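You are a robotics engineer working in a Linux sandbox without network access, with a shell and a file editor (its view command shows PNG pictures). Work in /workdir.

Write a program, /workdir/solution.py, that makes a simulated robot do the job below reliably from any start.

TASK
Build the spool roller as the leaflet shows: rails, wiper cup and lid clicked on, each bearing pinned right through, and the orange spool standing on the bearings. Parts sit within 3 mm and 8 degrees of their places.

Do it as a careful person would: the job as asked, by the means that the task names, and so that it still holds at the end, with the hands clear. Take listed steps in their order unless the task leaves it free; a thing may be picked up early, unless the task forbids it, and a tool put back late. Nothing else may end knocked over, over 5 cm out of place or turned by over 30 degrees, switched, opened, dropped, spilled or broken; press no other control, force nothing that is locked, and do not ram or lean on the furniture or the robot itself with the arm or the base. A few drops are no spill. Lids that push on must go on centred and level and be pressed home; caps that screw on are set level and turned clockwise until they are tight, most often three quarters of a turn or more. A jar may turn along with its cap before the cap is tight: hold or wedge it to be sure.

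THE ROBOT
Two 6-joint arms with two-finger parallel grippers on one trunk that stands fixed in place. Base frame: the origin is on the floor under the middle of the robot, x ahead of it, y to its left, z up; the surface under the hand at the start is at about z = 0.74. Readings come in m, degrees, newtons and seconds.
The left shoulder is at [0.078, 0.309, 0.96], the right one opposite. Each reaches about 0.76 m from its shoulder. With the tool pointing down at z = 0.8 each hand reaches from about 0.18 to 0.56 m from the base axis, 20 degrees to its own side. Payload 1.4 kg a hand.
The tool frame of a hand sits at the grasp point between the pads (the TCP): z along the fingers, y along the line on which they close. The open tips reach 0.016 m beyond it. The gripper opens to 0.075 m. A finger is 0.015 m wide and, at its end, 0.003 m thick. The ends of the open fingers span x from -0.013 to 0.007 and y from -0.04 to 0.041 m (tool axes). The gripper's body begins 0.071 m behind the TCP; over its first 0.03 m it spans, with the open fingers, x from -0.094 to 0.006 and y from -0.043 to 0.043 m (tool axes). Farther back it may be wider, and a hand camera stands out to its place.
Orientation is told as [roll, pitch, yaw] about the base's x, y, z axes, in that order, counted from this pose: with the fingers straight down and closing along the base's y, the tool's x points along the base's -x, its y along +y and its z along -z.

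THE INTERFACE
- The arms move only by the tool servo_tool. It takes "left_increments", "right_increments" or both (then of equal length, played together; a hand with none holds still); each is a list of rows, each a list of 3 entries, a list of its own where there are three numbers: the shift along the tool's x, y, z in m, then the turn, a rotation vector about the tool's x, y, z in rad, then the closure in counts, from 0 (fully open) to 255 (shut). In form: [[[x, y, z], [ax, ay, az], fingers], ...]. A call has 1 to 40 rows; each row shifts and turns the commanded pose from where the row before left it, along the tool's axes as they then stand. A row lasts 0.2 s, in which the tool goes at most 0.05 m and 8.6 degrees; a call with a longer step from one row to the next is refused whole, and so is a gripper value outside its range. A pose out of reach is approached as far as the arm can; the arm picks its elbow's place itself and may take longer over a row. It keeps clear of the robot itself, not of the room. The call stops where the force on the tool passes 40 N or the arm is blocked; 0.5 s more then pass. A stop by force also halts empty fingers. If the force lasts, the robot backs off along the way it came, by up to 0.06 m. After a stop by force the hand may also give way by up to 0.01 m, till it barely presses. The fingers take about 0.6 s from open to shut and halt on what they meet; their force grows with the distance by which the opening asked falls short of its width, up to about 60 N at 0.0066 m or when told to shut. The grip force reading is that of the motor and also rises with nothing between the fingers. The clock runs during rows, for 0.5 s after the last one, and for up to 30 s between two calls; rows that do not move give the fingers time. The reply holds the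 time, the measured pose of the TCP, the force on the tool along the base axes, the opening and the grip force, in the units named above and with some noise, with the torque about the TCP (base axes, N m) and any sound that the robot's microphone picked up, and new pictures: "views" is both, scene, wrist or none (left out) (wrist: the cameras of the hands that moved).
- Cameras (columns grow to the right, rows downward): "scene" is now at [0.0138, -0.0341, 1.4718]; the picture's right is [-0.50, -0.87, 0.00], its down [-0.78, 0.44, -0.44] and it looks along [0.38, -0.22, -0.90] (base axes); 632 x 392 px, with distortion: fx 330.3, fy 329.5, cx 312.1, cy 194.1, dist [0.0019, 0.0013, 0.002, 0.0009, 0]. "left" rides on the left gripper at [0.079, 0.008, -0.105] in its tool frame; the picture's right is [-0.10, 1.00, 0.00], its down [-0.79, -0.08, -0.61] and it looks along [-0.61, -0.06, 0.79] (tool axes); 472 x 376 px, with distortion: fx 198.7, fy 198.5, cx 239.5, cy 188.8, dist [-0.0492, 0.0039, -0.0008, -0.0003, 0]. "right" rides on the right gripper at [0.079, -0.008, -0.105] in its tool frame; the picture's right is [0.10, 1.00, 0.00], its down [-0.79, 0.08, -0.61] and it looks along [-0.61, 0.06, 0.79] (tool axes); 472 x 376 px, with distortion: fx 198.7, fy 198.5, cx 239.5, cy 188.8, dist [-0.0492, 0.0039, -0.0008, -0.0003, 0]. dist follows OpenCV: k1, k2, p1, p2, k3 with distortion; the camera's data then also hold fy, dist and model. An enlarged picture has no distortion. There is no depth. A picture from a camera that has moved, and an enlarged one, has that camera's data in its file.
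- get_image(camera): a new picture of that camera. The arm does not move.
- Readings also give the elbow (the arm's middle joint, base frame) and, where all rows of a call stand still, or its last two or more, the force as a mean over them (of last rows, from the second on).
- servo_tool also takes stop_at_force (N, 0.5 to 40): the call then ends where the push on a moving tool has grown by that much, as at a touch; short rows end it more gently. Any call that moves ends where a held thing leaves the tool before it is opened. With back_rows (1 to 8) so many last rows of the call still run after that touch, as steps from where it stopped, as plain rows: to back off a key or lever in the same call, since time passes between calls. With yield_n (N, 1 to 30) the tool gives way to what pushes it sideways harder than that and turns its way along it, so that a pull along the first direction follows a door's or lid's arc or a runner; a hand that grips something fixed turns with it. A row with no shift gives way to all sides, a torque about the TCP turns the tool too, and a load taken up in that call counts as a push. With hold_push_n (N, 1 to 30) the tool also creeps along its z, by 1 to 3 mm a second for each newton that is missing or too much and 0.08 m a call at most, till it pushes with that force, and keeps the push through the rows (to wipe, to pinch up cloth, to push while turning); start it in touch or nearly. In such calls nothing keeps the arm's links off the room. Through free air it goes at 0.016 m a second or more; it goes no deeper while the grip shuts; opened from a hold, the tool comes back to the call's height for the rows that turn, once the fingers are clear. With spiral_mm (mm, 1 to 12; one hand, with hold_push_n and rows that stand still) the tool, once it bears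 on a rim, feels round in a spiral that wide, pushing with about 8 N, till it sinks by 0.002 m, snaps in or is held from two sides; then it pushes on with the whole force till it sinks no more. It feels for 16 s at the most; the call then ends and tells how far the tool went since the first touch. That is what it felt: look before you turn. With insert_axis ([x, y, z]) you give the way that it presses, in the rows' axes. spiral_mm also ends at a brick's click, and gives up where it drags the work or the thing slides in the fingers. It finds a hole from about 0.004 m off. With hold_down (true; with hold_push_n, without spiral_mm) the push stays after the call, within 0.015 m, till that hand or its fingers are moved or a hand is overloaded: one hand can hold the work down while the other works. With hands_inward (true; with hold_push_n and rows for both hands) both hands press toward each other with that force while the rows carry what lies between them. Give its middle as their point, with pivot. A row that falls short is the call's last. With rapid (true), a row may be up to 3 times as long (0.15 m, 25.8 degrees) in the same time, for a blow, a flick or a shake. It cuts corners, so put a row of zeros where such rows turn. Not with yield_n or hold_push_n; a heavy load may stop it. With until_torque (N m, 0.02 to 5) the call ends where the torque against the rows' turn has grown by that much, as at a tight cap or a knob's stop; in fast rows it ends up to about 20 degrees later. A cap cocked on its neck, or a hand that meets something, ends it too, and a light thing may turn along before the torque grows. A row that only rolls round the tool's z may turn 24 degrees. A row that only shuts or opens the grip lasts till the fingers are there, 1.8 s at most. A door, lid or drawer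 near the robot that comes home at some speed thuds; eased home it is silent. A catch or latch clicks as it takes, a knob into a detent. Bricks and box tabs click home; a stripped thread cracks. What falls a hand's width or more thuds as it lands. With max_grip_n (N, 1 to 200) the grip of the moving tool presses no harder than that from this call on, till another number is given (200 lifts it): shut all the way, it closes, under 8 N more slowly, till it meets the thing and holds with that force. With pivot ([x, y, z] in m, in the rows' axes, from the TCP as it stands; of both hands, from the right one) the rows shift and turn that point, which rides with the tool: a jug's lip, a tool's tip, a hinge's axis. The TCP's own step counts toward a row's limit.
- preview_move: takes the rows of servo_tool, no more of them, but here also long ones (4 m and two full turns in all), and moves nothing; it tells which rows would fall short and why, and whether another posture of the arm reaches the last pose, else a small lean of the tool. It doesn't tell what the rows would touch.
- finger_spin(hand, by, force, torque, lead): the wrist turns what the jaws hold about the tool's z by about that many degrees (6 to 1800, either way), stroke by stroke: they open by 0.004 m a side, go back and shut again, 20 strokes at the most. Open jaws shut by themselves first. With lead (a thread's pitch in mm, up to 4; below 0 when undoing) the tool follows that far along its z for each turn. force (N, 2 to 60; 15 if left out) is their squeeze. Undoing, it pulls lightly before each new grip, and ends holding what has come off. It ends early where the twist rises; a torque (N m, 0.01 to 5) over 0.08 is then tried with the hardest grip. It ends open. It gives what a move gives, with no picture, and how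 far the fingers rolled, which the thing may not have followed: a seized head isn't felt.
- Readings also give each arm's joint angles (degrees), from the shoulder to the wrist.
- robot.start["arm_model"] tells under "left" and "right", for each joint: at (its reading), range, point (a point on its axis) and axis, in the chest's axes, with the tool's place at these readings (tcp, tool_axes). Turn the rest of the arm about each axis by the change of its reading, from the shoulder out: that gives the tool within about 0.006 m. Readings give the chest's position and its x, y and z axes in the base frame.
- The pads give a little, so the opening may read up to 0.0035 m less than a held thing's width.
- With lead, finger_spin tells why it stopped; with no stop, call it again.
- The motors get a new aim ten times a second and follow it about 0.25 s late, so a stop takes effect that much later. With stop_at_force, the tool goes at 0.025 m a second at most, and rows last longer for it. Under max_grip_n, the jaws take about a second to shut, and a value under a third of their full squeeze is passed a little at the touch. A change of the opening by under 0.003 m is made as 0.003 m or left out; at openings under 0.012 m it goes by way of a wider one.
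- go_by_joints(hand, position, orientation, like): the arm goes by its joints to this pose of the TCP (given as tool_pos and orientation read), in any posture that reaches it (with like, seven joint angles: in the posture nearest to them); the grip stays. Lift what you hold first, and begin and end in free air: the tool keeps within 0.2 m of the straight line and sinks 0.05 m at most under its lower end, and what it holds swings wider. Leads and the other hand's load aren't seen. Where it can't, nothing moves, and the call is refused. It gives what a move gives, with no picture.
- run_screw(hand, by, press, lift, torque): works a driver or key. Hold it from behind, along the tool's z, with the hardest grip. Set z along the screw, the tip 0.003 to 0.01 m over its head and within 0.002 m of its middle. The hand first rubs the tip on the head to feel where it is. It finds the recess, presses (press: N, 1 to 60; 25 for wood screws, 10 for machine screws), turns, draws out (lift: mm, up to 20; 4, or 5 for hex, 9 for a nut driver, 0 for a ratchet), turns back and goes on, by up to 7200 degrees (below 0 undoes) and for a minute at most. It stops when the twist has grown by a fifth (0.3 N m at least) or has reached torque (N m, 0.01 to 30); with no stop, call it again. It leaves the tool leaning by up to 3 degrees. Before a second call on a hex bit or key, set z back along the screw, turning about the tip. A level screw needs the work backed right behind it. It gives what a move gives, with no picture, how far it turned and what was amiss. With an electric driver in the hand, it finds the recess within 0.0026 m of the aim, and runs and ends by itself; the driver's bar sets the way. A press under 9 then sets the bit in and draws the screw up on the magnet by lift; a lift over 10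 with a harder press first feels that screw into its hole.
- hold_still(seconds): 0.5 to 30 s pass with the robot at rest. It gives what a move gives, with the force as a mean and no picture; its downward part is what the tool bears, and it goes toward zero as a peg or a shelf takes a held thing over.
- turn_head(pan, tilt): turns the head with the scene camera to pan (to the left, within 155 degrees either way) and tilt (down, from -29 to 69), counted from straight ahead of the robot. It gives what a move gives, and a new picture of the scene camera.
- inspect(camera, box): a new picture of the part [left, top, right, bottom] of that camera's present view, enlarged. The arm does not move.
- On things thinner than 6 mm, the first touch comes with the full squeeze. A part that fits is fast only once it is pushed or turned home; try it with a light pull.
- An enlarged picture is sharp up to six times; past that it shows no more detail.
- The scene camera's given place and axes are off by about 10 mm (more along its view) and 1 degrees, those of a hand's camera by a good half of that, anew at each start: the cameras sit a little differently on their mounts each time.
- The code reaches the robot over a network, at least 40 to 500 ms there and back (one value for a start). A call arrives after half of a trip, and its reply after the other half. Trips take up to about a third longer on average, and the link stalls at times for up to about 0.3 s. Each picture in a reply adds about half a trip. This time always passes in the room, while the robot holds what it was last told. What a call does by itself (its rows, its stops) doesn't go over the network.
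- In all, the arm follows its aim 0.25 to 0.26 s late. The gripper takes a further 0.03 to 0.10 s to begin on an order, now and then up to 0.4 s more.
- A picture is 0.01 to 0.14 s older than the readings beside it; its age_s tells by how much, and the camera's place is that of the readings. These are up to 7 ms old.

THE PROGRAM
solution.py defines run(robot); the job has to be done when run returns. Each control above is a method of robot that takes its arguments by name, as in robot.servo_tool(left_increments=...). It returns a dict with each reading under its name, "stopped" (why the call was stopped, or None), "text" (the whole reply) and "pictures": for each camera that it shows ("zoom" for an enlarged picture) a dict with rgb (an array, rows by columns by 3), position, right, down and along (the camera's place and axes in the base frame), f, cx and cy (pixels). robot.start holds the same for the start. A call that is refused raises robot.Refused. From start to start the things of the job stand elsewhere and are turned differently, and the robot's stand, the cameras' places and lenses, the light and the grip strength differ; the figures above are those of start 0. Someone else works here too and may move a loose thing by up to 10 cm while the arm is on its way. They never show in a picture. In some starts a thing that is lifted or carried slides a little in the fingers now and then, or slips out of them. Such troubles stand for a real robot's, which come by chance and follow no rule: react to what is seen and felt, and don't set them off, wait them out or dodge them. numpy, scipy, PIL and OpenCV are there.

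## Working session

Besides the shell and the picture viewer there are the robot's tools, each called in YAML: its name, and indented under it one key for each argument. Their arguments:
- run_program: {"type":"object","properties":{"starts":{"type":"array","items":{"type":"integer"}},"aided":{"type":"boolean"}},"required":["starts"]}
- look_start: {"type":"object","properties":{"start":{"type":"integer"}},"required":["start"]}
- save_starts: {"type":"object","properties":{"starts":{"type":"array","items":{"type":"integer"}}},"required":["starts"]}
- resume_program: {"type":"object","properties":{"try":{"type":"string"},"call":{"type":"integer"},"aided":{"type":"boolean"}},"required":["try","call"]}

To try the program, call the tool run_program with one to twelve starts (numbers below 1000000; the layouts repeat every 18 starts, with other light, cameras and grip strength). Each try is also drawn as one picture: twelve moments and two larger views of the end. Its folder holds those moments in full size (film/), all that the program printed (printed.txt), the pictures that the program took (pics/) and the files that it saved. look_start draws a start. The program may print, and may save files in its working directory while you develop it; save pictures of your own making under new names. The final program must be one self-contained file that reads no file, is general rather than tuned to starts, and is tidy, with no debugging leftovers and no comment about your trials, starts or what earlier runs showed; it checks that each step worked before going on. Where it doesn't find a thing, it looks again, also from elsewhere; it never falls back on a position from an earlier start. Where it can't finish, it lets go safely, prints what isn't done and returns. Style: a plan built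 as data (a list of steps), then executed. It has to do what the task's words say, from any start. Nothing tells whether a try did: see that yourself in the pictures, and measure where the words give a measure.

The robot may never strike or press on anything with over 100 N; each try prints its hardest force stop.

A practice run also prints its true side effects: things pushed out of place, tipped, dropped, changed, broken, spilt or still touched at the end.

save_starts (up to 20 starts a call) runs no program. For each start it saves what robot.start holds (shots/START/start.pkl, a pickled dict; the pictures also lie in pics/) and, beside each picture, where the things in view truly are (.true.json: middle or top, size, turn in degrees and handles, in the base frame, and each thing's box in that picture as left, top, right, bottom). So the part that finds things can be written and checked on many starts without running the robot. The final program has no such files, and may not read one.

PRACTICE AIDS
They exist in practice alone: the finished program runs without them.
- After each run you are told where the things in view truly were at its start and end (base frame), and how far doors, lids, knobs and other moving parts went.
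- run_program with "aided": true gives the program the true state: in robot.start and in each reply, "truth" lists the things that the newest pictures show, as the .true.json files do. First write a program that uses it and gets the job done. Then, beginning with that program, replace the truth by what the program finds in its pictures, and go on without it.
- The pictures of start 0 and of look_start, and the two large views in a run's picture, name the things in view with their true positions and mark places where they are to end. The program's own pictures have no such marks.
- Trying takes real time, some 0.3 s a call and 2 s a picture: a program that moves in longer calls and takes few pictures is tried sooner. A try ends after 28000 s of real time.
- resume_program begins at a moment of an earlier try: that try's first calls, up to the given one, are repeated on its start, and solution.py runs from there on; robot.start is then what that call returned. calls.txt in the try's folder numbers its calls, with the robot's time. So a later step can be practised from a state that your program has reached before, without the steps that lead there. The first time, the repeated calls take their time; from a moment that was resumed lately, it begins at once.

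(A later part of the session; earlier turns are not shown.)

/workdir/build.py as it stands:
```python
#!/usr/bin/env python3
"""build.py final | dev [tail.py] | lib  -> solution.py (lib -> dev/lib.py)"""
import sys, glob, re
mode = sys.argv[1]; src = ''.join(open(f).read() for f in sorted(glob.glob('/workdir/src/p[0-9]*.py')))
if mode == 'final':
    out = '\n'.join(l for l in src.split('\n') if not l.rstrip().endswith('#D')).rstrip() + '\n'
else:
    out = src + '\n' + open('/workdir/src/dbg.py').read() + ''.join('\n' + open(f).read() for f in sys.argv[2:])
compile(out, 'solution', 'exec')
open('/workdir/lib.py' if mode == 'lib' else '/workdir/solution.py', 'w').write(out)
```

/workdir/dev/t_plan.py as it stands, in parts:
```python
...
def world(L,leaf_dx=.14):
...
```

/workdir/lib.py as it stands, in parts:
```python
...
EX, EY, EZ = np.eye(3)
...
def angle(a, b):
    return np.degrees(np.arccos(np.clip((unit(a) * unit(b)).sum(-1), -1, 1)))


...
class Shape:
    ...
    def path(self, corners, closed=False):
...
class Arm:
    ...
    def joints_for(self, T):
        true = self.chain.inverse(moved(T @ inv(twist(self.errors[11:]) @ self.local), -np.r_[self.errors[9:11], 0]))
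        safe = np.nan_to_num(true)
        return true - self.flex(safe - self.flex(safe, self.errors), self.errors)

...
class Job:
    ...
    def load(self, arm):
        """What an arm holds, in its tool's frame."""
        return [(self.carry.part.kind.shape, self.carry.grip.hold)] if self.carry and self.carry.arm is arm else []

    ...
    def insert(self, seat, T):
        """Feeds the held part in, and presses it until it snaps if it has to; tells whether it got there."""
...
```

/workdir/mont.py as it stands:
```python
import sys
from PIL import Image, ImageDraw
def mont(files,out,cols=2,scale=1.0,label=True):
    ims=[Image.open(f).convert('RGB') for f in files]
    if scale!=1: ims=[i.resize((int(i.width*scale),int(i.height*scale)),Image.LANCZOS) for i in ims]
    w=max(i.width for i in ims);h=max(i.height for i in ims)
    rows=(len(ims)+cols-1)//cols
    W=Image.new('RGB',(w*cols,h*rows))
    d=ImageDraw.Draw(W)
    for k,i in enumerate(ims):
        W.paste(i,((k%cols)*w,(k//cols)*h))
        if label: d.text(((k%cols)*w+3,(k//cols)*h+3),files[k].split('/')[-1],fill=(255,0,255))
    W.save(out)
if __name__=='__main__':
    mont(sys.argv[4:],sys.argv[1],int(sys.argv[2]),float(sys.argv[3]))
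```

run_program:
  starts: [216,221,226]

```text
start 216: the program crashed; ended at 390 s after 252 calls; force stops 0; side effects: sr rail0 is still touched; sr pin0 is still touched; picture: runs/030_start216/film.png
truly, at the start (base frame, m): ball bearing middle [0.385, 0.04, 0.758], turned 0.0 degrees; white axle pin middle [0.403, 0.11, 0.759], turned 0.0 degrees; ball bearing middle [0.449, 0.04, 0.758], turned 0.0 degrees; white axle pin middle [0.451, 0.11, 0.759], turned 180.0 degrees; ball bearing middle [0.513, 0.04, 0.758], turned 0.0 degrees; white axle pin middle [0.499, 0.11, 0.759], turned 180.0 degrees; ball bearing middle [0.577, 0.04, 0.758], turned 0.0 degrees; white axle pin middle [0.547, 0.11, 0.759], turned 0.0 degrees; yellow felt plug middle [0.287, 0.056, 0.753], turned 147.0 degrees; orange filament spool middle [0.495, -0.35, 0.816], turned -85.0 degrees; blue rail middle [0.417, -0.205, 0.758], turned -95.0 degrees; blue rail middle [0.486, -0.28, 0.758], turned -68.0 degrees; green wiper cup middle [0.329, -0.106, 0.754], turned -105.0 degrees; green wiper lid middle [0.303, -0.193, 0.752], turned -178.0 degrees; roller base middle [0.482, -0.11, 0.75], turned -90.0 degrees; blue whistle middle [0.407, 0.363, 0.748], turned -10.0 degrees
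truly, at the end (base frame, m): ball bearing middle [0.547, -0.089, 0.778], turned 0.0 degrees; white axle pin middle [0.547, -0.081, 0.779], turned -179.0 degrees; ball bearing middle [0.462, -0.088, 0.778], turned 0.0 degrees; white axle pin middle [0.451, 0.11, 0.759], turned 180.0 degrees; ball bearing middle [0.546, -0.13, 0.778], turned -180.0 degrees; white axle pin middle [0.499, 0.11, 0.759], turned 180.0 degrees; ball bearing middle [0.464, -0.13, 0.778], turned 1.0 degrees; white axle pin middle [0.547, 0.11, 0.759], turned 0.0 degrees; yellow felt plug middle [0.287, 0.056, 0.753], turned 147.0 degrees; orange filament spool middle [0.495, -0.35, 0.816], turned -85.0 degrees; blue rail middle [0.505, -0.089, 0.77], turned -90.0 degrees; blue rail middle [0.505, -0.13, 0.77], turned -90.0 degrees; green wiper cup middle [0.329, -0.106, 0.754], turned -105.0 degrees; green wiper lid middle [0.303, -0.193, 0.752], turned -178.0 degrees; roller base middle [0.482, -0.109, 0.75], turned -89.0 degrees; leaflet middle [0.733, -0.031, 0.873], turned -86.0 degrees
truly, parts that move: white toy box right lid wing turns from 90 (shut) to 0 (open) degrees: 0 at the start, 0 to 0 on the way, 0 at the end
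ntimeWarning: invalid value encountered in det
  r = _umath_linalg.det(a, signature=signature)
Traceback (most recent call last):
  File "solution.py", line 1981, in run
    while steps and job.do(steps[0]):
                    ~~~~~~^^^^^^^^^^
  File "solution.py", line 1959, in do
    if any(self.advance(seat) for _ in range(10)):
       ~~~^^^^^^^^^^^^^^^^^^^^^^^^^^^^^^^^^^^^^^^
  File "solution.py", line 1959, in <genexpr>
    if any(self.advance(seat) for _ in range(10)):
           ~~~~~~~~~~~~^^^^^^
  File "solution.py", line 1941, in advance
    return self.secure(seat)
           ~~~~~~~~~~~^^^^^^
  File "solution.py", line 1914, in secure
    self.pinch(self.fitter, seat, attempt)
    ~~~~~~~~~~^^^^^^^^^^^^^^^^^^^^^^^^^^^^
  File "solution.py", line 1883, in pinch
    arm.set_fingers(home + out * (1 - k / steps) - 1, squeeze, bench.way_in(seat) * (k > 0) * out / steps / 2 * MM)
    ~~~~~~~~~~~~~~~^^^^^^^^^^^^^^^^^^^^^^^^^^^^^^^^^^^^^^^^^^^^^^^^^^^^^^^^^^^^^^^^^^^^^^^^^^^^^^^^^^^^^^^^^^^^^^^^
  File "solution.py", line 912, in set_fingers
    self.play([self.aim_shifted(offset) if offset.any() else self.aim] * 2, **options)
    ~~~~~~~~~^^^^^^^^^^^^^^^^^^^^^^^^^^^^^^^^^^^^^^^^^^^^^^^^^^^^^^^^^^^^^^^^^^^^^^^^^
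  File "solution.py", line 774, in play
    steps = untwist(inv(self.chain.forward(way[:-1])) @ self.chain.forward(way[1:])) / spread(30, 6.5)
            ~~~~~~~^^^^^^^^^^^^^^^^^^^^^^^^^^^^^^^^^^^^^^^^^^^^^^^^^^^^^^^^^^^^^^^^^
  File "solution.py", line 66, in untwist
    turns = Rotation.from_matrix(T[..., :3, :3].reshape(-1, 3, 3)).as_rotvec()
            ~~~~~~~~~~~~~~~~~~~~^^^^^^^^^^^^^^^^^^^^^^^^^^^^^^^^^^
  File "scipy/spatial/transform/_rotation.pyx", line 1159, in scipy.spatial.transform._rotation.Rotation.from_matrix
numpy.linalg.LinAlgError: SVD did not converge

start 221: the program ran to its end; ended at 785 s after 493 calls; force stops 0; side effects: none; picture: runs/030_start221/film.png
truly, at the start (base frame, m): ball bearing middle [0.285, 0.14, 0.758], turned 0.0 degrees; white axle pin middle [0.303, 0.21, 0.759], turned 0.0 degrees; ball bearing middle [0.349, 0.14, 0.758], turned 0.0 degrees; white axle pin middle [0.351, 0.21, 0.759], turned 180.0 degrees; ball bearing middle [0.413, 0.14, 0.758], turned 0.0 degrees; white axle pin middle [0.399, 0.21, 0.759], turned 180.0 degrees; ball bearing middle [0.477, 0.14, 0.758], turned 0.0 degrees; white axle pin middle [0.447, 0.21, 0.759], turned 0.0 degrees; yellow felt plug middle [0.442, 0.271, 0.753], turned -69.0 degrees; orange filament spool middle [0.395, -0.25, 0.816], turned -85.0 degrees; blue rail middle [0.375, -0.108, 0.758], turned -97.0 degrees; blue rail middle [0.287, -0.175, 0.758], turned -107.0 degrees; green wiper cup middle [0.232, 0.207, 0.754], turned 17.0 degrees; green wiper lid middle [0.195, -0.059, 0.752], turned -1.0 degrees; roller base middle [0.382, -0.01, 0.75], turned -90.0 degrees; blue whistle middle [0.307, 0.463, 0.748], turned -10.0 degrees
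truly, at the end (base frame, m): ball bearing middle [0.446, -0.031, 0.778], turned -2.0 degrees; white axle pin middle [0.303, 0.21, 0.759], turned 0.0 degrees; ball bearing middle [0.446, 0.01, 0.778], turned 1.0 degrees; white axle pin middle [0.351, 0.21, 0.759], turned 180.0 degrees; ball bearing middle [0.362, 0.01, 0.778], turned 1.0 degrees; white axle pin middle [0.399, 0.21, 0.759], turned 180.0 degrees; ball bearing middle [0.362, -0.031, 0.778], turned 0.0 degrees; white axle pin middle [0.447, 0.21, 0.759], turned 0.0 degrees; yellow felt plug middle [0.442, 0.271, 0.753], turned -69.0 degrees; orange filament spool middle [0.395, -0.25, 0.816], turned -85.0 degrees; blue rail middle [0.405, 0.01, 0.77], turned -90.0 degrees; blue rail middle [0.405, -0.031, 0.77], turned -90.0 degrees; green wiper cup middle [0.232, 0.207, 0.754], turned 17.0 degrees; green wiper lid middle [0.195, -0.059, 0.752], turned -1.0 degrees; blue whistle middle [0.307, 0.463, 0.748], turned -10.0 degrees; yellow boat middle [0.417, 0.47, 0.75], turned 8.0 degrees
near right bearing: no bearing can be reached
near right bearing: no bearing is to be seen
near right bearing: the bearing is not where it was
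near right bearing: no bearing is to be seen
near right bearing: the bearing is not where it was
near right bearing: the bearing is not where it was
near right bearing: no bearing is to be seen
near right bearing: the bearing is not where it was
Not done: near right bearing, far left pin, near left pin, far right pin, near right pin, wiper cup, felt plug, wiper lid, spool

start 226: the program ran to its end; ended at 405 s after 179 calls; force stops 0; side effects: none; picture: runs/030_start226/film.png
truly, at the start (base frame, m): ball bearing middle [0.435, 0.09, 0.758], turned 0.0 degrees; white axle pin middle [0.453, 0.16, 0.759], turned 0.0 degrees; ball bearing middle [0.499, 0.09, 0.758], turned 0.0 degrees; white axle pin middle [0.501, 0.16, 0.759], turned 180.0 degrees; ball bearing middle [0.563, 0.09, 0.758], turned 0.0 degrees; white axle pin middle [0.549, 0.16, 0.759], turned 180.0 degrees; ball bearing middle [0.627, 0.09, 0.758], turned 0.0 degrees; white axle pin middle [0.597, 0.16, 0.759], turned 0.0 degrees; yellow felt plug middle [0.396, -0.22, 0.753], turned 106.0 degrees; orange filament spool middle [0.545, -0.3, 0.816], turned -85.0 degrees; blue rail middle [0.46, -0.149, 0.75], turned 72.0 degrees; blue rail middle [0.533, -0.236, 0.758], turned -95.0 degrees; green wiper cup middle [0.436, 0.035, 0.754], turned -105.0 degrees; green wiper lid middle [0.333, -0.091, 0.752], turned 36.0 degrees; white toy box right lid wing middle [0.438, 0.607, 0.741], turned to 0.0 degrees (shut 90.0, open 0.0); blue whistle middle [0.457, 0.413, 0.748], turned -10.0 degrees
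truly, at the end (base frame, m): ball bearing middle [0.435, 0.09, 0.758], turned 0.0 degrees; white axle pin middle [0.453, 0.16, 0.759], turned 0.0 degrees; ball bearing middle [0.499, 0.09, 0.758], turned 0.0 degrees; white axle pin middle [0.501, 0.16, 0.759], turned 180.0 degrees; ball bearing middle [0.563, 0.09, 0.758], turned 0.0 degrees; white axle pin middle [0.549, 0.16, 0.759], turned 180.0 degrees; ball bearing middle [0.627, 0.09, 0.758], turned 0.0 degrees; white axle pin middle [0.597, 0.16, 0.759], turned 0.0 degrees; yellow felt plug middle [0.396, -0.22, 0.753], turned 106.0 degrees; orange filament spool middle [0.545, -0.3, 0.816], turned -85.0 degrees; blue rail middle [0.378, -0.33, 0.802], turned 91.0 degrees; blue rail middle [0.555, -0.04, 0.77], turned -90.0 degrees; green wiper cup middle [0.436, 0.035, 0.754], turned -105.0 degrees; green wiper lid middle [0.333, -0.091, 0.752], turned 36.0 degrees; blue whistle middle [0.457, 0.413, 0.748], turned -10.0 degrees; white toy box right lid wing middle [0.438, 0.607, 0.741], turned to 0.0 degrees (shut 90.0, open 0.0)
truly, parts that move: white toy box right lid wing turns from 90 (shut) to 0 (open) degrees: 0 at the start, 0 to 0 on the way, 0 at the end
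right rail: the fingers have met something
right rail: the fingers have met something
right rail: the fingers have met something
right rail: the fingers have met something
right rail: the fingers have met something
right rail: the fingers have met something
right rail: the fingers have met something
right rail: the fingers have met something
Not done: right rail, far left bearing, near left bearing, far right bearing, near right bearing, far left pin, near left pin, far right pin, near right pin, wiper cup, felt plug, wiper lid, spool
```

```bash
cd /workdir && cat > dev/lg.sh <<'EOF'
#!/bin/bash
grep -v "^   mat\|^   cell\|^   learn\|^     \|   settle\|   way\|  view\|   feed\|   fit \|  found\|   press \|head view\|heard: snap" "$@"
EOF
chmod +x dev/lg.sh; dev/lg.sh runs/030_start216/log.txt | cut -c1-150; echo; tail -32 runs/030_start216/log.txt | cut -c1-150
```

```text
== left rail t 0 call 0
  leaflet [0.47, 0.59, 0.6, 0.55]
  plan right cost 0.2 [ 407.31 -210.69  757.75] stop None
  pick look rail match 0.91 [-0.1  -0.15  0.01]
  gripped gap 19.8 tilt 5
  insert left rail True left 2.9 clicks 1
  seated? left rail match 0.84 [-0.01  0.07  0.3 ]
== right rail t 124.1 call 62
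  plan right cost 1.2 [ 476.03 -285.66  757.74] stop None
  pick look rail match 0.91 [0.06 0.04 0.03]
  gripped gap 19.8 tilt 9
  insert right rail True left 1.7 clicks 1
  seated? right rail match 0.92 [-0.2  -0.31  0.37]
== far left bearing t 165.2 call 94
  plan right cost 0.5 [374.11  34.53 757.99] stop None
  pick look bearing match 0.73 [0.2  0.27 0.  ]
  gripped gap 8.6 tilt 5
  insert far left bearing True left 14.9 clicks 0
  seated? far left bearing match 0.82 [ 0.13  0.35 -1.32]
== near left bearing t 193.8 call 117
  plan right cost 0.4 [438.37  34.52 758.  ] stop None
  pick look bearing match 0.73 [-0.2   0.01 -0.01]
  gripped gap 8.6 tilt 10
  insert near left bearing True left 13.3 clicks 0
  seated? near left bearing match 0.89 [-0.14  1.26 -1.89]
== far right bearing t 224.5 call 143
  plan right cost 1.1 [501.99  34.56 757.99] stop None
  pick look bearing match 0.66 [ 0.25  0.03 -0.  ]
  gripped gap 8.6 tilt 25
  insert far right bearing True left 15.4 clicks 0
  seated? far right bearing match 0.82 [ 0.18 -0.29 -0.83]
== near right bearing t 253.7 call 169
  plan left cost 2.7 [566.27  34.43 757.99] stop None
  pick look bearing match 0.89 [ 0.25 -0.2   0.  ]
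  gripped gap 8.6 tilt 25
  insert near right bearing True left 15.9 clicks 0
  seated? near right bearing match 0.90 [ 0.32 -0.11 -0.77]
== far left pin t 302.6 call 201
  plan left cost 1.4 [393.27 104.71 759.  ] stop None
  pick look pin match 0.90 [-0.03  0.56  0.01]
  gripped gap 14.5 tilt 15
  insert far left pin True left 12.4 clicks 0
  seated? far left pin match 0.82 [-0.25 11.54 -0.13]
TROUBLE far left pin the fingers have met something
== far left pin t 356.1 call 233
  seated? far left pin match 0.85 [-0.23 11.72 -0.04]
   pinch gap 44.6 [-0.47 -0.69 -3.15]
   pinch gap 38.6 [ 0.86 -2.   -0.96]
   pinch gap 35.6 [ 1.   -3.42 -0.28]

     plug [277.36  51.15 753.  ] stamp 0.81 match 0.64 expl 0.61
   fit match 0.39 n 61 surprise 0.2 [-1.03 -0.3  -0.   -0.    0.   -0.11]
     plug [281.01  52.37 749.45] stamp 0.70 match 0.39 expl 0.24
   fit match 0.26 n 91 surprise 0.1 [-0.77 -0.12 -0.    0.   -0.   -0.33]
     pin [628.3  -15.38 747.08] stamp 0.41 match 0.26 expl 0.45
   fit match 0.65 n 79 surprise 0.4 [-1.38 -0.64 -0.01  0.    0.   -0.5 ]
     pin [537.09 104.72 758.99] stamp 0.88 match 0.65 expl 0.56
   fit match 0.66 n 79 surprise 0.2 [-0.87 -0.65 -0.01  0.    0.    0.95]
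     pin [489.31 104.74 758.99] stamp 0.90 match 0.66 expl 0.57
   fit match 0.66 n 79 surprise 0.1 [-0.83 -0.25 -0.   -0.   -0.    0.54]
     pin [441.15 104.62 759.  ] stamp 0.93 match 0.66 expl 0.59
  found spool [ 484.67 -354.97  815.95] 0.78 z [ 0. -1. -0.]
  found lid [ 292.89 -198.56  752.  ] 0.84 z [-0.  0.  1.]
  found cup [ 319.   -111.51  754.  ] 0.84 z [ 0. -0.  1.]
  found plug [277.36  51.15 753.  ] 0.67 z [-0.  0.  1.]
  found pin [441.15 104.62 759.  ] 0.71 z [ 0.01 -1.    0.  ]
  found pin [489.31 104.74 758.99] 0.70 z [ 0.02 -1.   -0.  ]
  found pin [537.09 104.72 758.99] 0.69 z [-0.01 -1.   -0.  ]
   way rise (0, 0) spare 0.1 38
  view 39 left far left pin t 380.7 call 244
   mat 94 inl 0.89 sd [0.06 0.08 0.14] d [0.42 0.1  0.47]
   learn left local [-0.46  0.21 -0.18  0.07 -0.09  0.1 ]
   fit match 0.80 n 1290 surprise 0.0 [ 0.05 -0.22 -0.   -0.   -0.   -0.1 ]
   fit match 0.85 n 73 surprise 0.0 [ 0.01  0.18  0.06  0.17  0.   -0.07]
  seated? far left pin match 0.85 [-0.23 11.72 -0.04]
   settle [-4.14  0.5  -2.62]
   settle [2.25 0.29 7.49]
   settle [-2.68 -1.13 -1.65]
   settle [-0.04  0.1  -0.65]
   pinch gap 44.6 [-0.47 -0.69 -3.15]
   pinch gap 38.6 [ 0.86 -2.   -0.96]
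   pinch gap 35.6 [ 1.   -3.42 -0.28]
```

```bash
cd /workdir && dev/lg.sh runs/030_start221/log.txt | cut -c1-150 | sed -n 1,62p; echo ======; dev/lg.sh runs/030_start226/log.txt | cut -c1-150 | sed -n 8,32p; tail -1 runs/030_start226/log.txt
```

```text
== left rail t 0 call 0
  leaflet [0.61, 0.61, 0.61, 0.44]
   no route 70
  plan right cost 0.3 [ 386.44 -109.98  757.75] stop None
  pick look rail match 0.90 [-0.   -0.09 -0.  ]
  gripped gap 19.9 tilt 0
  insert left rail True left 1.1 clicks 1
  seated? left rail match 0.87 [ 0.02  0.24 -0.24]
== right rail t 132.8 call 62
   no route 70
  plan right cost 6.5 [ 298.2  -176.34  757.75] stop [ 358.36 -141.68  740.  ]
  pick look rail match 0.82 [-0.05  0.02  0.02]
  gripped gap 19.9 tilt 20
  set down rail [1.73 0.33 0.16]
  plan right cost 0.1 [ 360.09 -141.35  757.75] stop None
  pick look rail match 0.91 [ 0.6   0.21 -0.01]
  gripped gap 19.9 tilt 0
  insert right rail True left 1.6 clicks 1
  seated? right rail match 0.90 [-0.06 -0.03 -0.01]
== far left bearing t 196.7 call 103
  plan left cost 0.3 [358.89 137.93 758.  ] stop None
  pick look bearing match 0.81 [ 0.44  0.1  -0.01]
  gripped gap 8.6 tilt 0
  insert far left bearing True left 12.1 clicks 0
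  seated? far left bearing match 0.88 [-0.07 -0.84 -1.18]
== near left bearing t 241.2 call 126
  plan left cost 0.2 [422.38 138.03 757.99] stop None
  pick look bearing match 0.85 [ 0.52 -0.07 -0.01]
  gripped gap 8.6 tilt 0
  insert near left bearing True left 13.3 clicks 0
  seated? near left bearing match 0.71 [-0.55 -0.11 -1.23]
== far right bearing t 271.5 call 150
  plan left cost 0.5 [295.49 138.   758.  ] stop None
  pick look bearing match 0.77 [-0.52 -0.01 -0.02]
  gripped gap 8.6 tilt 0
  insert far right bearing True left 15.9 clicks 0
  seated? far right bearing match 0.84 [ 0.2  -0.21 -1.42]
== near right bearing t 308.7 call 174
  plan left cost 0.3 [486.31 137.96 758.  ] stop None
  pick look bearing match 0.84 [1.01 0.   0.  ]
  gripped gap 8.6 tilt 5
  insert near right bearing True left 13.8 clicks 0
  seated? near right bearing match 0.77 [1.15 0.81 7.54]
   no route 4
   no route 8
TROUBLE near right bearing no bearing can be reached
== near right bearing t 340.6 call 203
TROUBLE near right bearing no bearing is to be seen
== near right bearing t 422.2 call 251
  plan right cost 0.4 [ 545.84 -359.79  758.  ] stop None
  pick look bearing match 0.14 [-7.88 -2.14 -0.  ]
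TROUBLE near right bearing the bearing is not where it was
== near right bearing t 469.8 call 287
TROUBLE near right bearing no bearing is to be seen
== near right bearing t 549.9 call 335
  plan right cost 0.4 [ 544.44 -356.66  758.  ] stop None
  pick look bearing match 0.18 [-3.82 -0.89 -0.  ]
TROUBLE near right bearing the bearing is not where it was
== near right bearing t 597.4 call 371
  plan right cost 0.4 [ 543.27 -357.11  758.  ] stop None
  pick look bearing match 0.20 [-3.41 -1.2   0.  ]
TROUBLE near right bearing the bearing is not where it was
======
  seated? left rail match 0.88 [-0.14  0.15  0.36]
== right rail t 116.9 call 62
   no route 0
  plan right cost 18.4 [ 457.97 -154.94  750.25] stop [ 357.19 -336.7   802.  ]
  pick look rail match 0.95 [-0.21 -0.15 -0.09]
  gripped gap 34.9 tilt 45
  set down rail [-0.38  0.67  0.33]
   no route 0
  plan right cost 9.2 [ 374.56 -336.03  802.  ] stop [ 371.86 -354.18  802.  ]
  pick look rail match 0.96 [1.74 0.35 0.01]
   held up [ -0.32  -1.66 -16.15]
TROUBLE right rail the fingers have met something
== right rail t 177.1 call 86
   no route 0
  plan right cost 9.2 [ 376.1  -335.84  801.99] stop [ 371.86 -354.18  802.  ]
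  pick look rail match 0.93 [0.17 0.33 0.03]
   held up [ -0.16  -2.17 -15.22]
TROUBLE right rail the fingers have met something
== right rail t 207.3 call 99
   no route 0
  plan right cost 9.2 [ 376.1  -335.83  801.99] stop [ 371.86 -354.18  802.  ]
  pick look rail match 0.97 [0.13 0.13 0.07]
   held up [ -0.41  -2.55 -13.71]
TROUBLE right rail the fingers have met something
== right rail t 237.7 call 112
END 13 left; t 405.2 calls 179 cpu 92 strains [ 2.77 13.16 15.66 16.23]
```

```bash
cd /workdir && awk '/set down rail/{f=1} f{print; n++} n>22{exit}' runs/030_start226/log.txt | cut -c1-150; echo ....;  awk '/pick look pin/{f=1} f{print} /TROUBLE/{exit}' runs/030_start216/log.txt | cut -c1-150; grep -n "view" runs/030_start221/log.txt | sed -n 30,40p
```

```text
  set down rail [-0.38  0.67  0.33]
   no route 0
  plan right cost 9.2 [ 374.56 -336.03  802.  ] stop [ 371.86 -354.18  802.  ]
   way rise (180, 180) spare -8.1 37
  view 16 right right rail t 174.5 call 84
   mat 131 inl 0.90 sd [0.16 0.18 0.2 ] d [-0.71  2.34  0.62]
   learn right local [-0.7   1.99 -0.47 -0.15 -0.07  0.12]
   fit match 0.96 n 179 surprise 0.6 [ 1.74  0.35  0.01 -0.2  -0.06  0.22]
  pick look rail match 0.96 [1.74 0.35 0.01]
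   held up [ -0.32  -1.66 -16.15]
   settle [ 1.4   0.8  14.48]
TROUBLE right rail the fingers have met something
== right rail t 177.1 call 86
   way rise (180, 180) spare -10.1 36
   mat 508 inl 0.98 sd [0.1  0.14 0.09] d [ 0.26 -0.04 -7.84]
  head view 17
   fit match 0.83 n 926 surprise 0.0 [-0.06  0.12  0.    0.   -0.   -0.08]
   fit match 0.37 n 310 surprise 1.7 [ 0.4   3.14 -0.01 -0.01 -0.   -2.2 ]
     rail [ 408.25 -362.6   750.24] stamp 0.79 match 0.37 expl 0.15
   fit match 0.96 n 308 surprise 0.2 [ 0.22 -0.51 -0.01 -0.03 -0.06  0.78]
     rail [ 376.1  -335.84  801.99] stamp 0.97 match 0.96 expl 0.77
   fit match 0.90 n 851 surprise 7.3 [-6.49  0.98 -0.05  0.11  0.    0.01]
     spool [ 542.58 -305.65  815.95] stamp 0.53 match 0.90 expl 0.82
....
  pick look pin match 0.90 [-0.03  0.56  0.01]
   settle [-0.98 -0.13 -0.19]
   settle [ 0.49 -1.23  0.84]
   settle [-0.2  -1.04  0.27]
   settle [-0.95 -0.3  -0.82]
   settle [-0.75  0.19 -0.82]
  gripped gap 14.5 tilt 15
   way rise (20, 20) spare 1.5 35
  view 35 left far left pin t 329.1 call 214
   mat 120 inl 0.95 sd [0.08 0.07 0.07] d [0.48 1.35 0.38]
   learn left local [ 0.28  0.08 -0.59  0.02 -0.06 -0.02]
   fit match 0.91 n 50 surprise 1.0 [ 0.55 -0.05  0.24  0.   -2.77 -0.14]
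   fit match 0.71 n 476 surprise 0.0 [-0.05 -0.2   0.   -0.   -0.   -0.06]
   settle [-0.19  0.19 -0.79]
  view 36 left far left pin t 330.9 call 216
   fit match 0.94 n 151 surprise 0.6 [-0.03 -0.2  -0.04  0.01 -0.7  -0.52]
   fit match 0.78 n 314 surprise 2.0 [-0.07  0.32  1.01 -0.07 -0.03 -0.11]
   feed left 25.8 [-0.16  0.   -0.71] strain 4.3 stalls 0 rot [-0.93  0.19  0.12]
   feed left 24.9 [ 0.15  0.   -1.61] strain 3.7 stalls 0 rot [-0.5  -0.16  0.1 ]
   feed left 23.5 [ 1.09  0.   -0.88] strain 3.9 stalls 0 rot [-0.3  -0.17  0.09]
   feed left 22.6 [ 0.75 -0.    0.36] strain 5.1 stalls 1 rot [-0.09 -0.28  0.1 ]
   feed left 21.1 [-0.05  0.   -0.31] strain 4.4 stalls 0 rot [0.73 0.09 0.22]
   feed left 19.1 [-0.33  0.   -0.17] strain 4.5 stalls 0 rot [0.44 0.11 0.23]
   feed left 16.1 [-0.11  0.   -0.25] strain 4.1 stalls 0 rot [ 0.13 -0.08 -0.03]
   feed left 15.2 [-0.24  0.   -0.6 ] strain 4.8 stalls 1 rot [ 0.34  0.11 -0.07]
   feed left 12.4 [-0.01  0.   -0.36] strain 4.4 stalls 0 rot [-0.02  0.04  0.36]
  insert far left pin True left 12.4 clicks 0
   way rise (20, 20) spare 1.5 21
  view 37 left far left pin t 350.8 call 229
   mat 102 inl 0.89 sd [0.06 0.08 0.13] d [-0.2   1.   -0.04]
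   learn left local [-0.03  0.12 -0.09  0.09 -0.13  0.15]
   fit match 0.78 n 1252 surprise 0.0 [ 0.07 -0.09 -0.    0.   -0.   -0.2 ]
   fit match 0.82 n 85 surprise 0.1 [-0.22 -0.82 -0.14  0.13  0.    0.32]
  seated? far left pin match 0.82 [-0.25 11.54 -0.13]
   settle [ 0.84  0.65 -0.86]
   settle [-0.28 -1.62  1.5 ]
   settle [-2.4   2.49 -6.96]
   settle [-2.4   2.49 -6.96]
TROUBLE far left pin the fingers have met something
348:  view 30 left far right bearing t 299.9 call 166
357:  view 31 left far right bearing t 308.7 call 174
366:  view 32 left near right bearing t 313.4 call 177
379:  view 33 left near right bearing t 327.7 call 188
385:  view 34 left near right bearing t 330.2 call 191
398:  view 35 left near right bearing t 340.6 call 203
410:  head view 36
475:  head view 37
481:  head view 38
485:  view 39 left near right bearing t 376.9 call 234
489:  view 40 left near right bearing t 380.9 call 236
```

View /workdir/runs/030_start226/film.png

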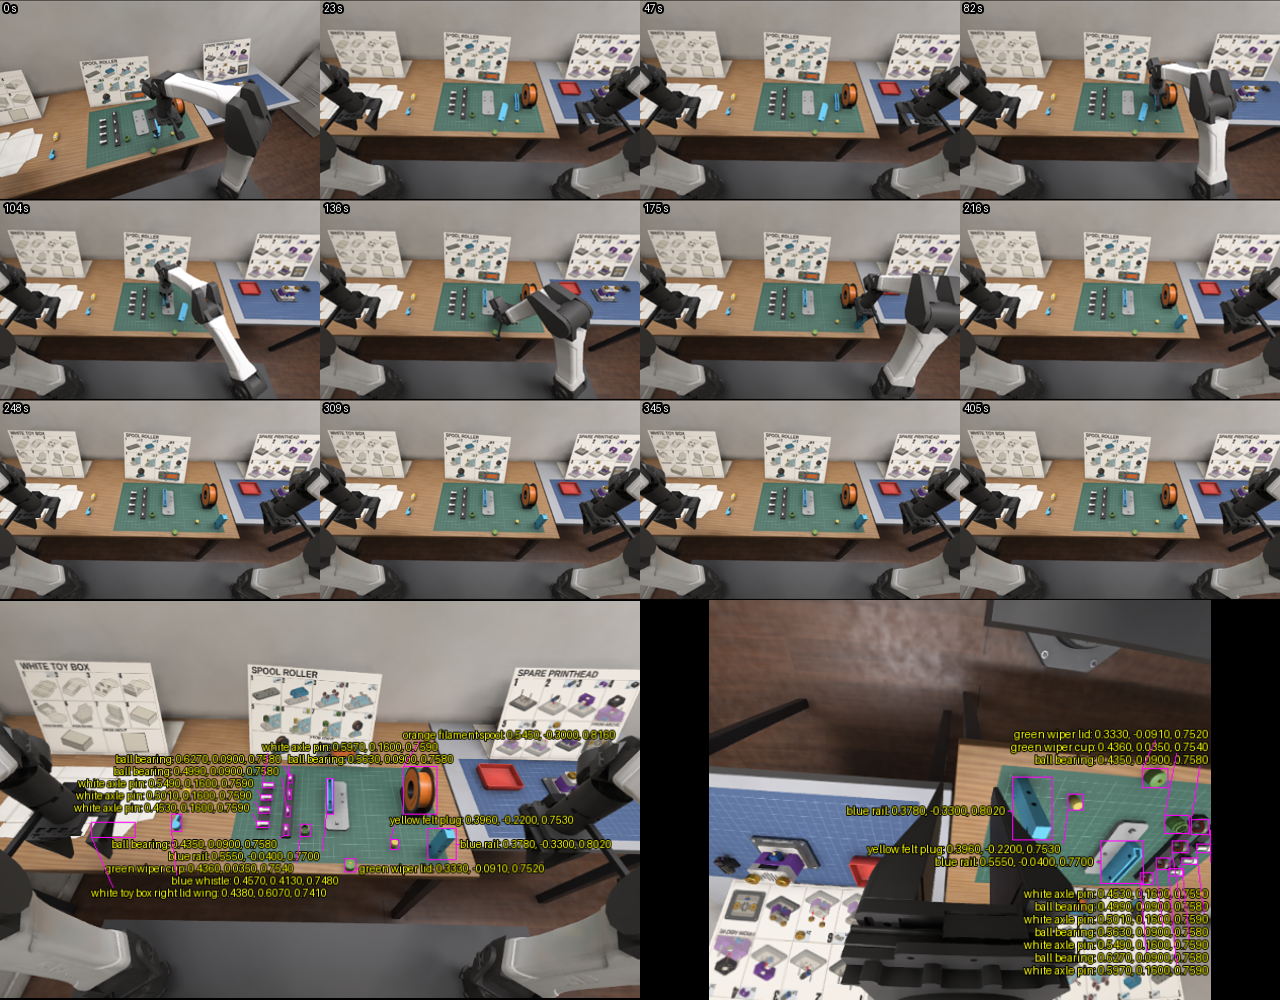

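```bash
cd /workdir && ls runs/030_start226/film; python3 mont.py /tmp/m.png 3 1 runs/030_start226/film/*6*.png runs/030_start226/v/016.png runs/030_start221/v/035.png; sed -n 83,88p runs/030_start226/calls.txt | cut -c1-250; grep -c . runs/030_start226/calls.txt
```

```text
00_0s.png
01_23s.png
02_47s.png
03_82s.png
04_104s.png
05_136s.png
06_175s.png
07_216s.png
08_248s.png
09_309s.png
10_345s.png
11_405s.png
83 174.5 s servo_tool
84 174.6 s inspect
85 176.3 s servo_tool
86 177.1 s servo_tool
87 185.8 s servo_tool
88 186.9 s turn_head
179
```

View /tmp/m.png

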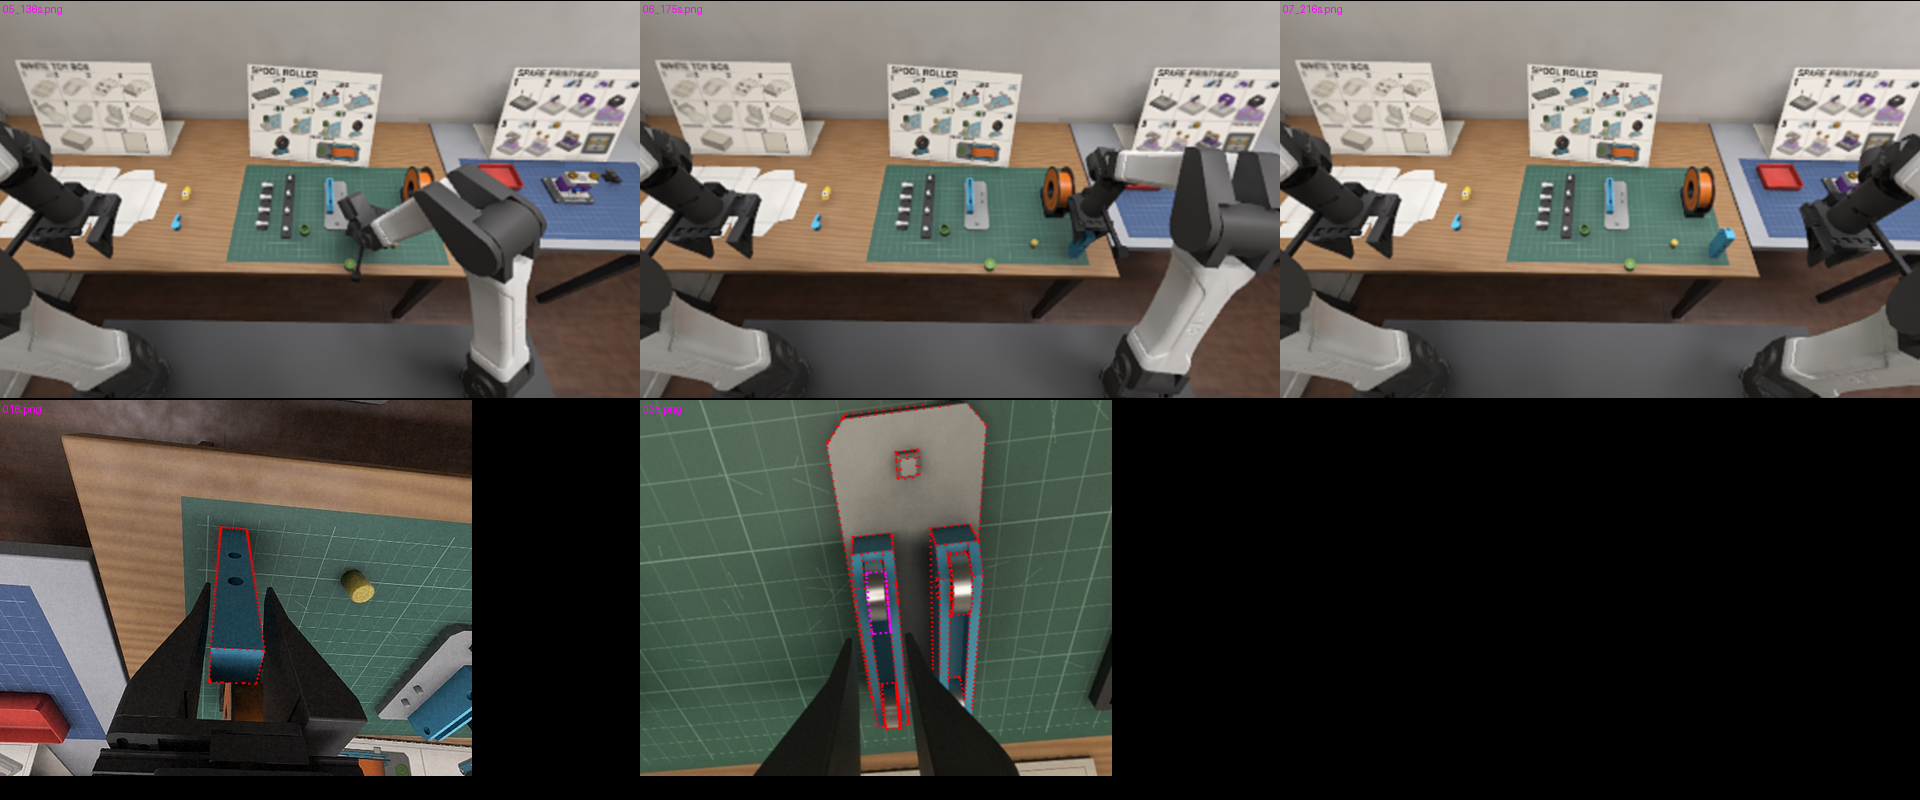

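```bash
cd /workdir && python3 build.py lib && cat > /tmp/a.py <<'EOF'
import sys; sys.path.insert(0,'/workdir/dev')
from t_plan import *
arms,*_=world(0)
print(np.degrees(arms[0].chain.low),np.degrees(arms[0].chain.high),np.degrees(arms[0].chain.bend),arms[0].chain.lengths)
import glob
for f in sorted(glob.glob('/workdir/runs/030_start216/v/0[23]*.pkl')):
    d=pickle.load(open(f,'rb')); a=arms[d['side']=='right']; q=a.joints_for(d['tool']); print(f[-7:],d['side'],d['tag'],np.degrees(q),'elbow %.0f'%np.degrees(q[2]-a.chain.bend),'tilt %.0f'%angle(d['tool'][:3,2],-EZ))
EOF
python3 /tmp/a.py
```

```text
[-173.  -88.    2.  -88.  -88. -118.] [148. 118. 175.  88.  88. 118.] 13.755965723554382 [0.02 0.26 0.25 0.07]
020.pkl right far left bearing [23.26 59.84 49.72 56.64  5.95 23.19] elbow 36 tilt 15
021.pkl right far left bearing [23.78 55.59 51.78 58.84  5.94 23.15] elbow 38 tilt 15
022.pkl right near left bearing [41.17 58.72 50.19 62.65  6.55 38.97] elbow 36 tilt 11
023.pkl right near left bearing [25.81 47.89 68.89 58.56  2.14 25.8 ] elbow 55 tilt 5
024.pkl right near left bearing [25.68 49.44 69.53 56.53  2.01 25.64] elbow 56 tilt 5
025.pkl right near left bearing [25.93 47.03 67.74 60.7   2.27 25.75] elbow 54 tilt 5
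026.pkl right far right bearing [41.19 54.05 61.42 44.66 15.57 36.56] elbow 48 tilt 25
027.pkl right far right bearing [18.93 53.14 59.38 53.26  4.57 18.25] elbow 46 tilt 15
028.pkl right far right bearing [18.99 54.88 60.21 50.62  4.75 18.45] elbow 46 tilt 15
029.pkl right far right bearing [19.07 49.81 62.95 52.43  4.89 18.44] elbow 49 tilt 15
030.pkl left near right bearing [-30.69  56.99  55.53  45.05 -12.64 -28.58] elbow 42 tilt 25
031.pkl left near right bearing [-53.35  67.57  34.78  54.86 -27.33 -47.76] elbow 21 tilt 35
032.pkl left near right bearing [-53.07  66.96  39.99  50.08 -27.43 -47.27] elbow 26 tilt 35
033.pkl left near right bearing [-55.19  60.68  47.55  49.46 -28.53 -49.68] elbow 34 tilt 35
034.pkl left far left pin [-26.29  27.33 106.13  39.47  13.22  62.15] elbow 92 tilt 15
035.pkl left far left pin [-39.56  63.79  49.66  41.54  -0.63  53.09] elbow 36 tilt 25
036.pkl left far left pin [-41.53  63.77  54.76  34.28  -6.35  52.99] elbow 41 tilt 28
037.pkl left far left pin [-41.19  66.5   41.26  44.41 -14.44 -36.13] elbow 28 tilt 31
039.pkl left far left pin [-41.51  67.76  39.62  44.97 -14.65 -36.56] elbow 26 tilt 31
```

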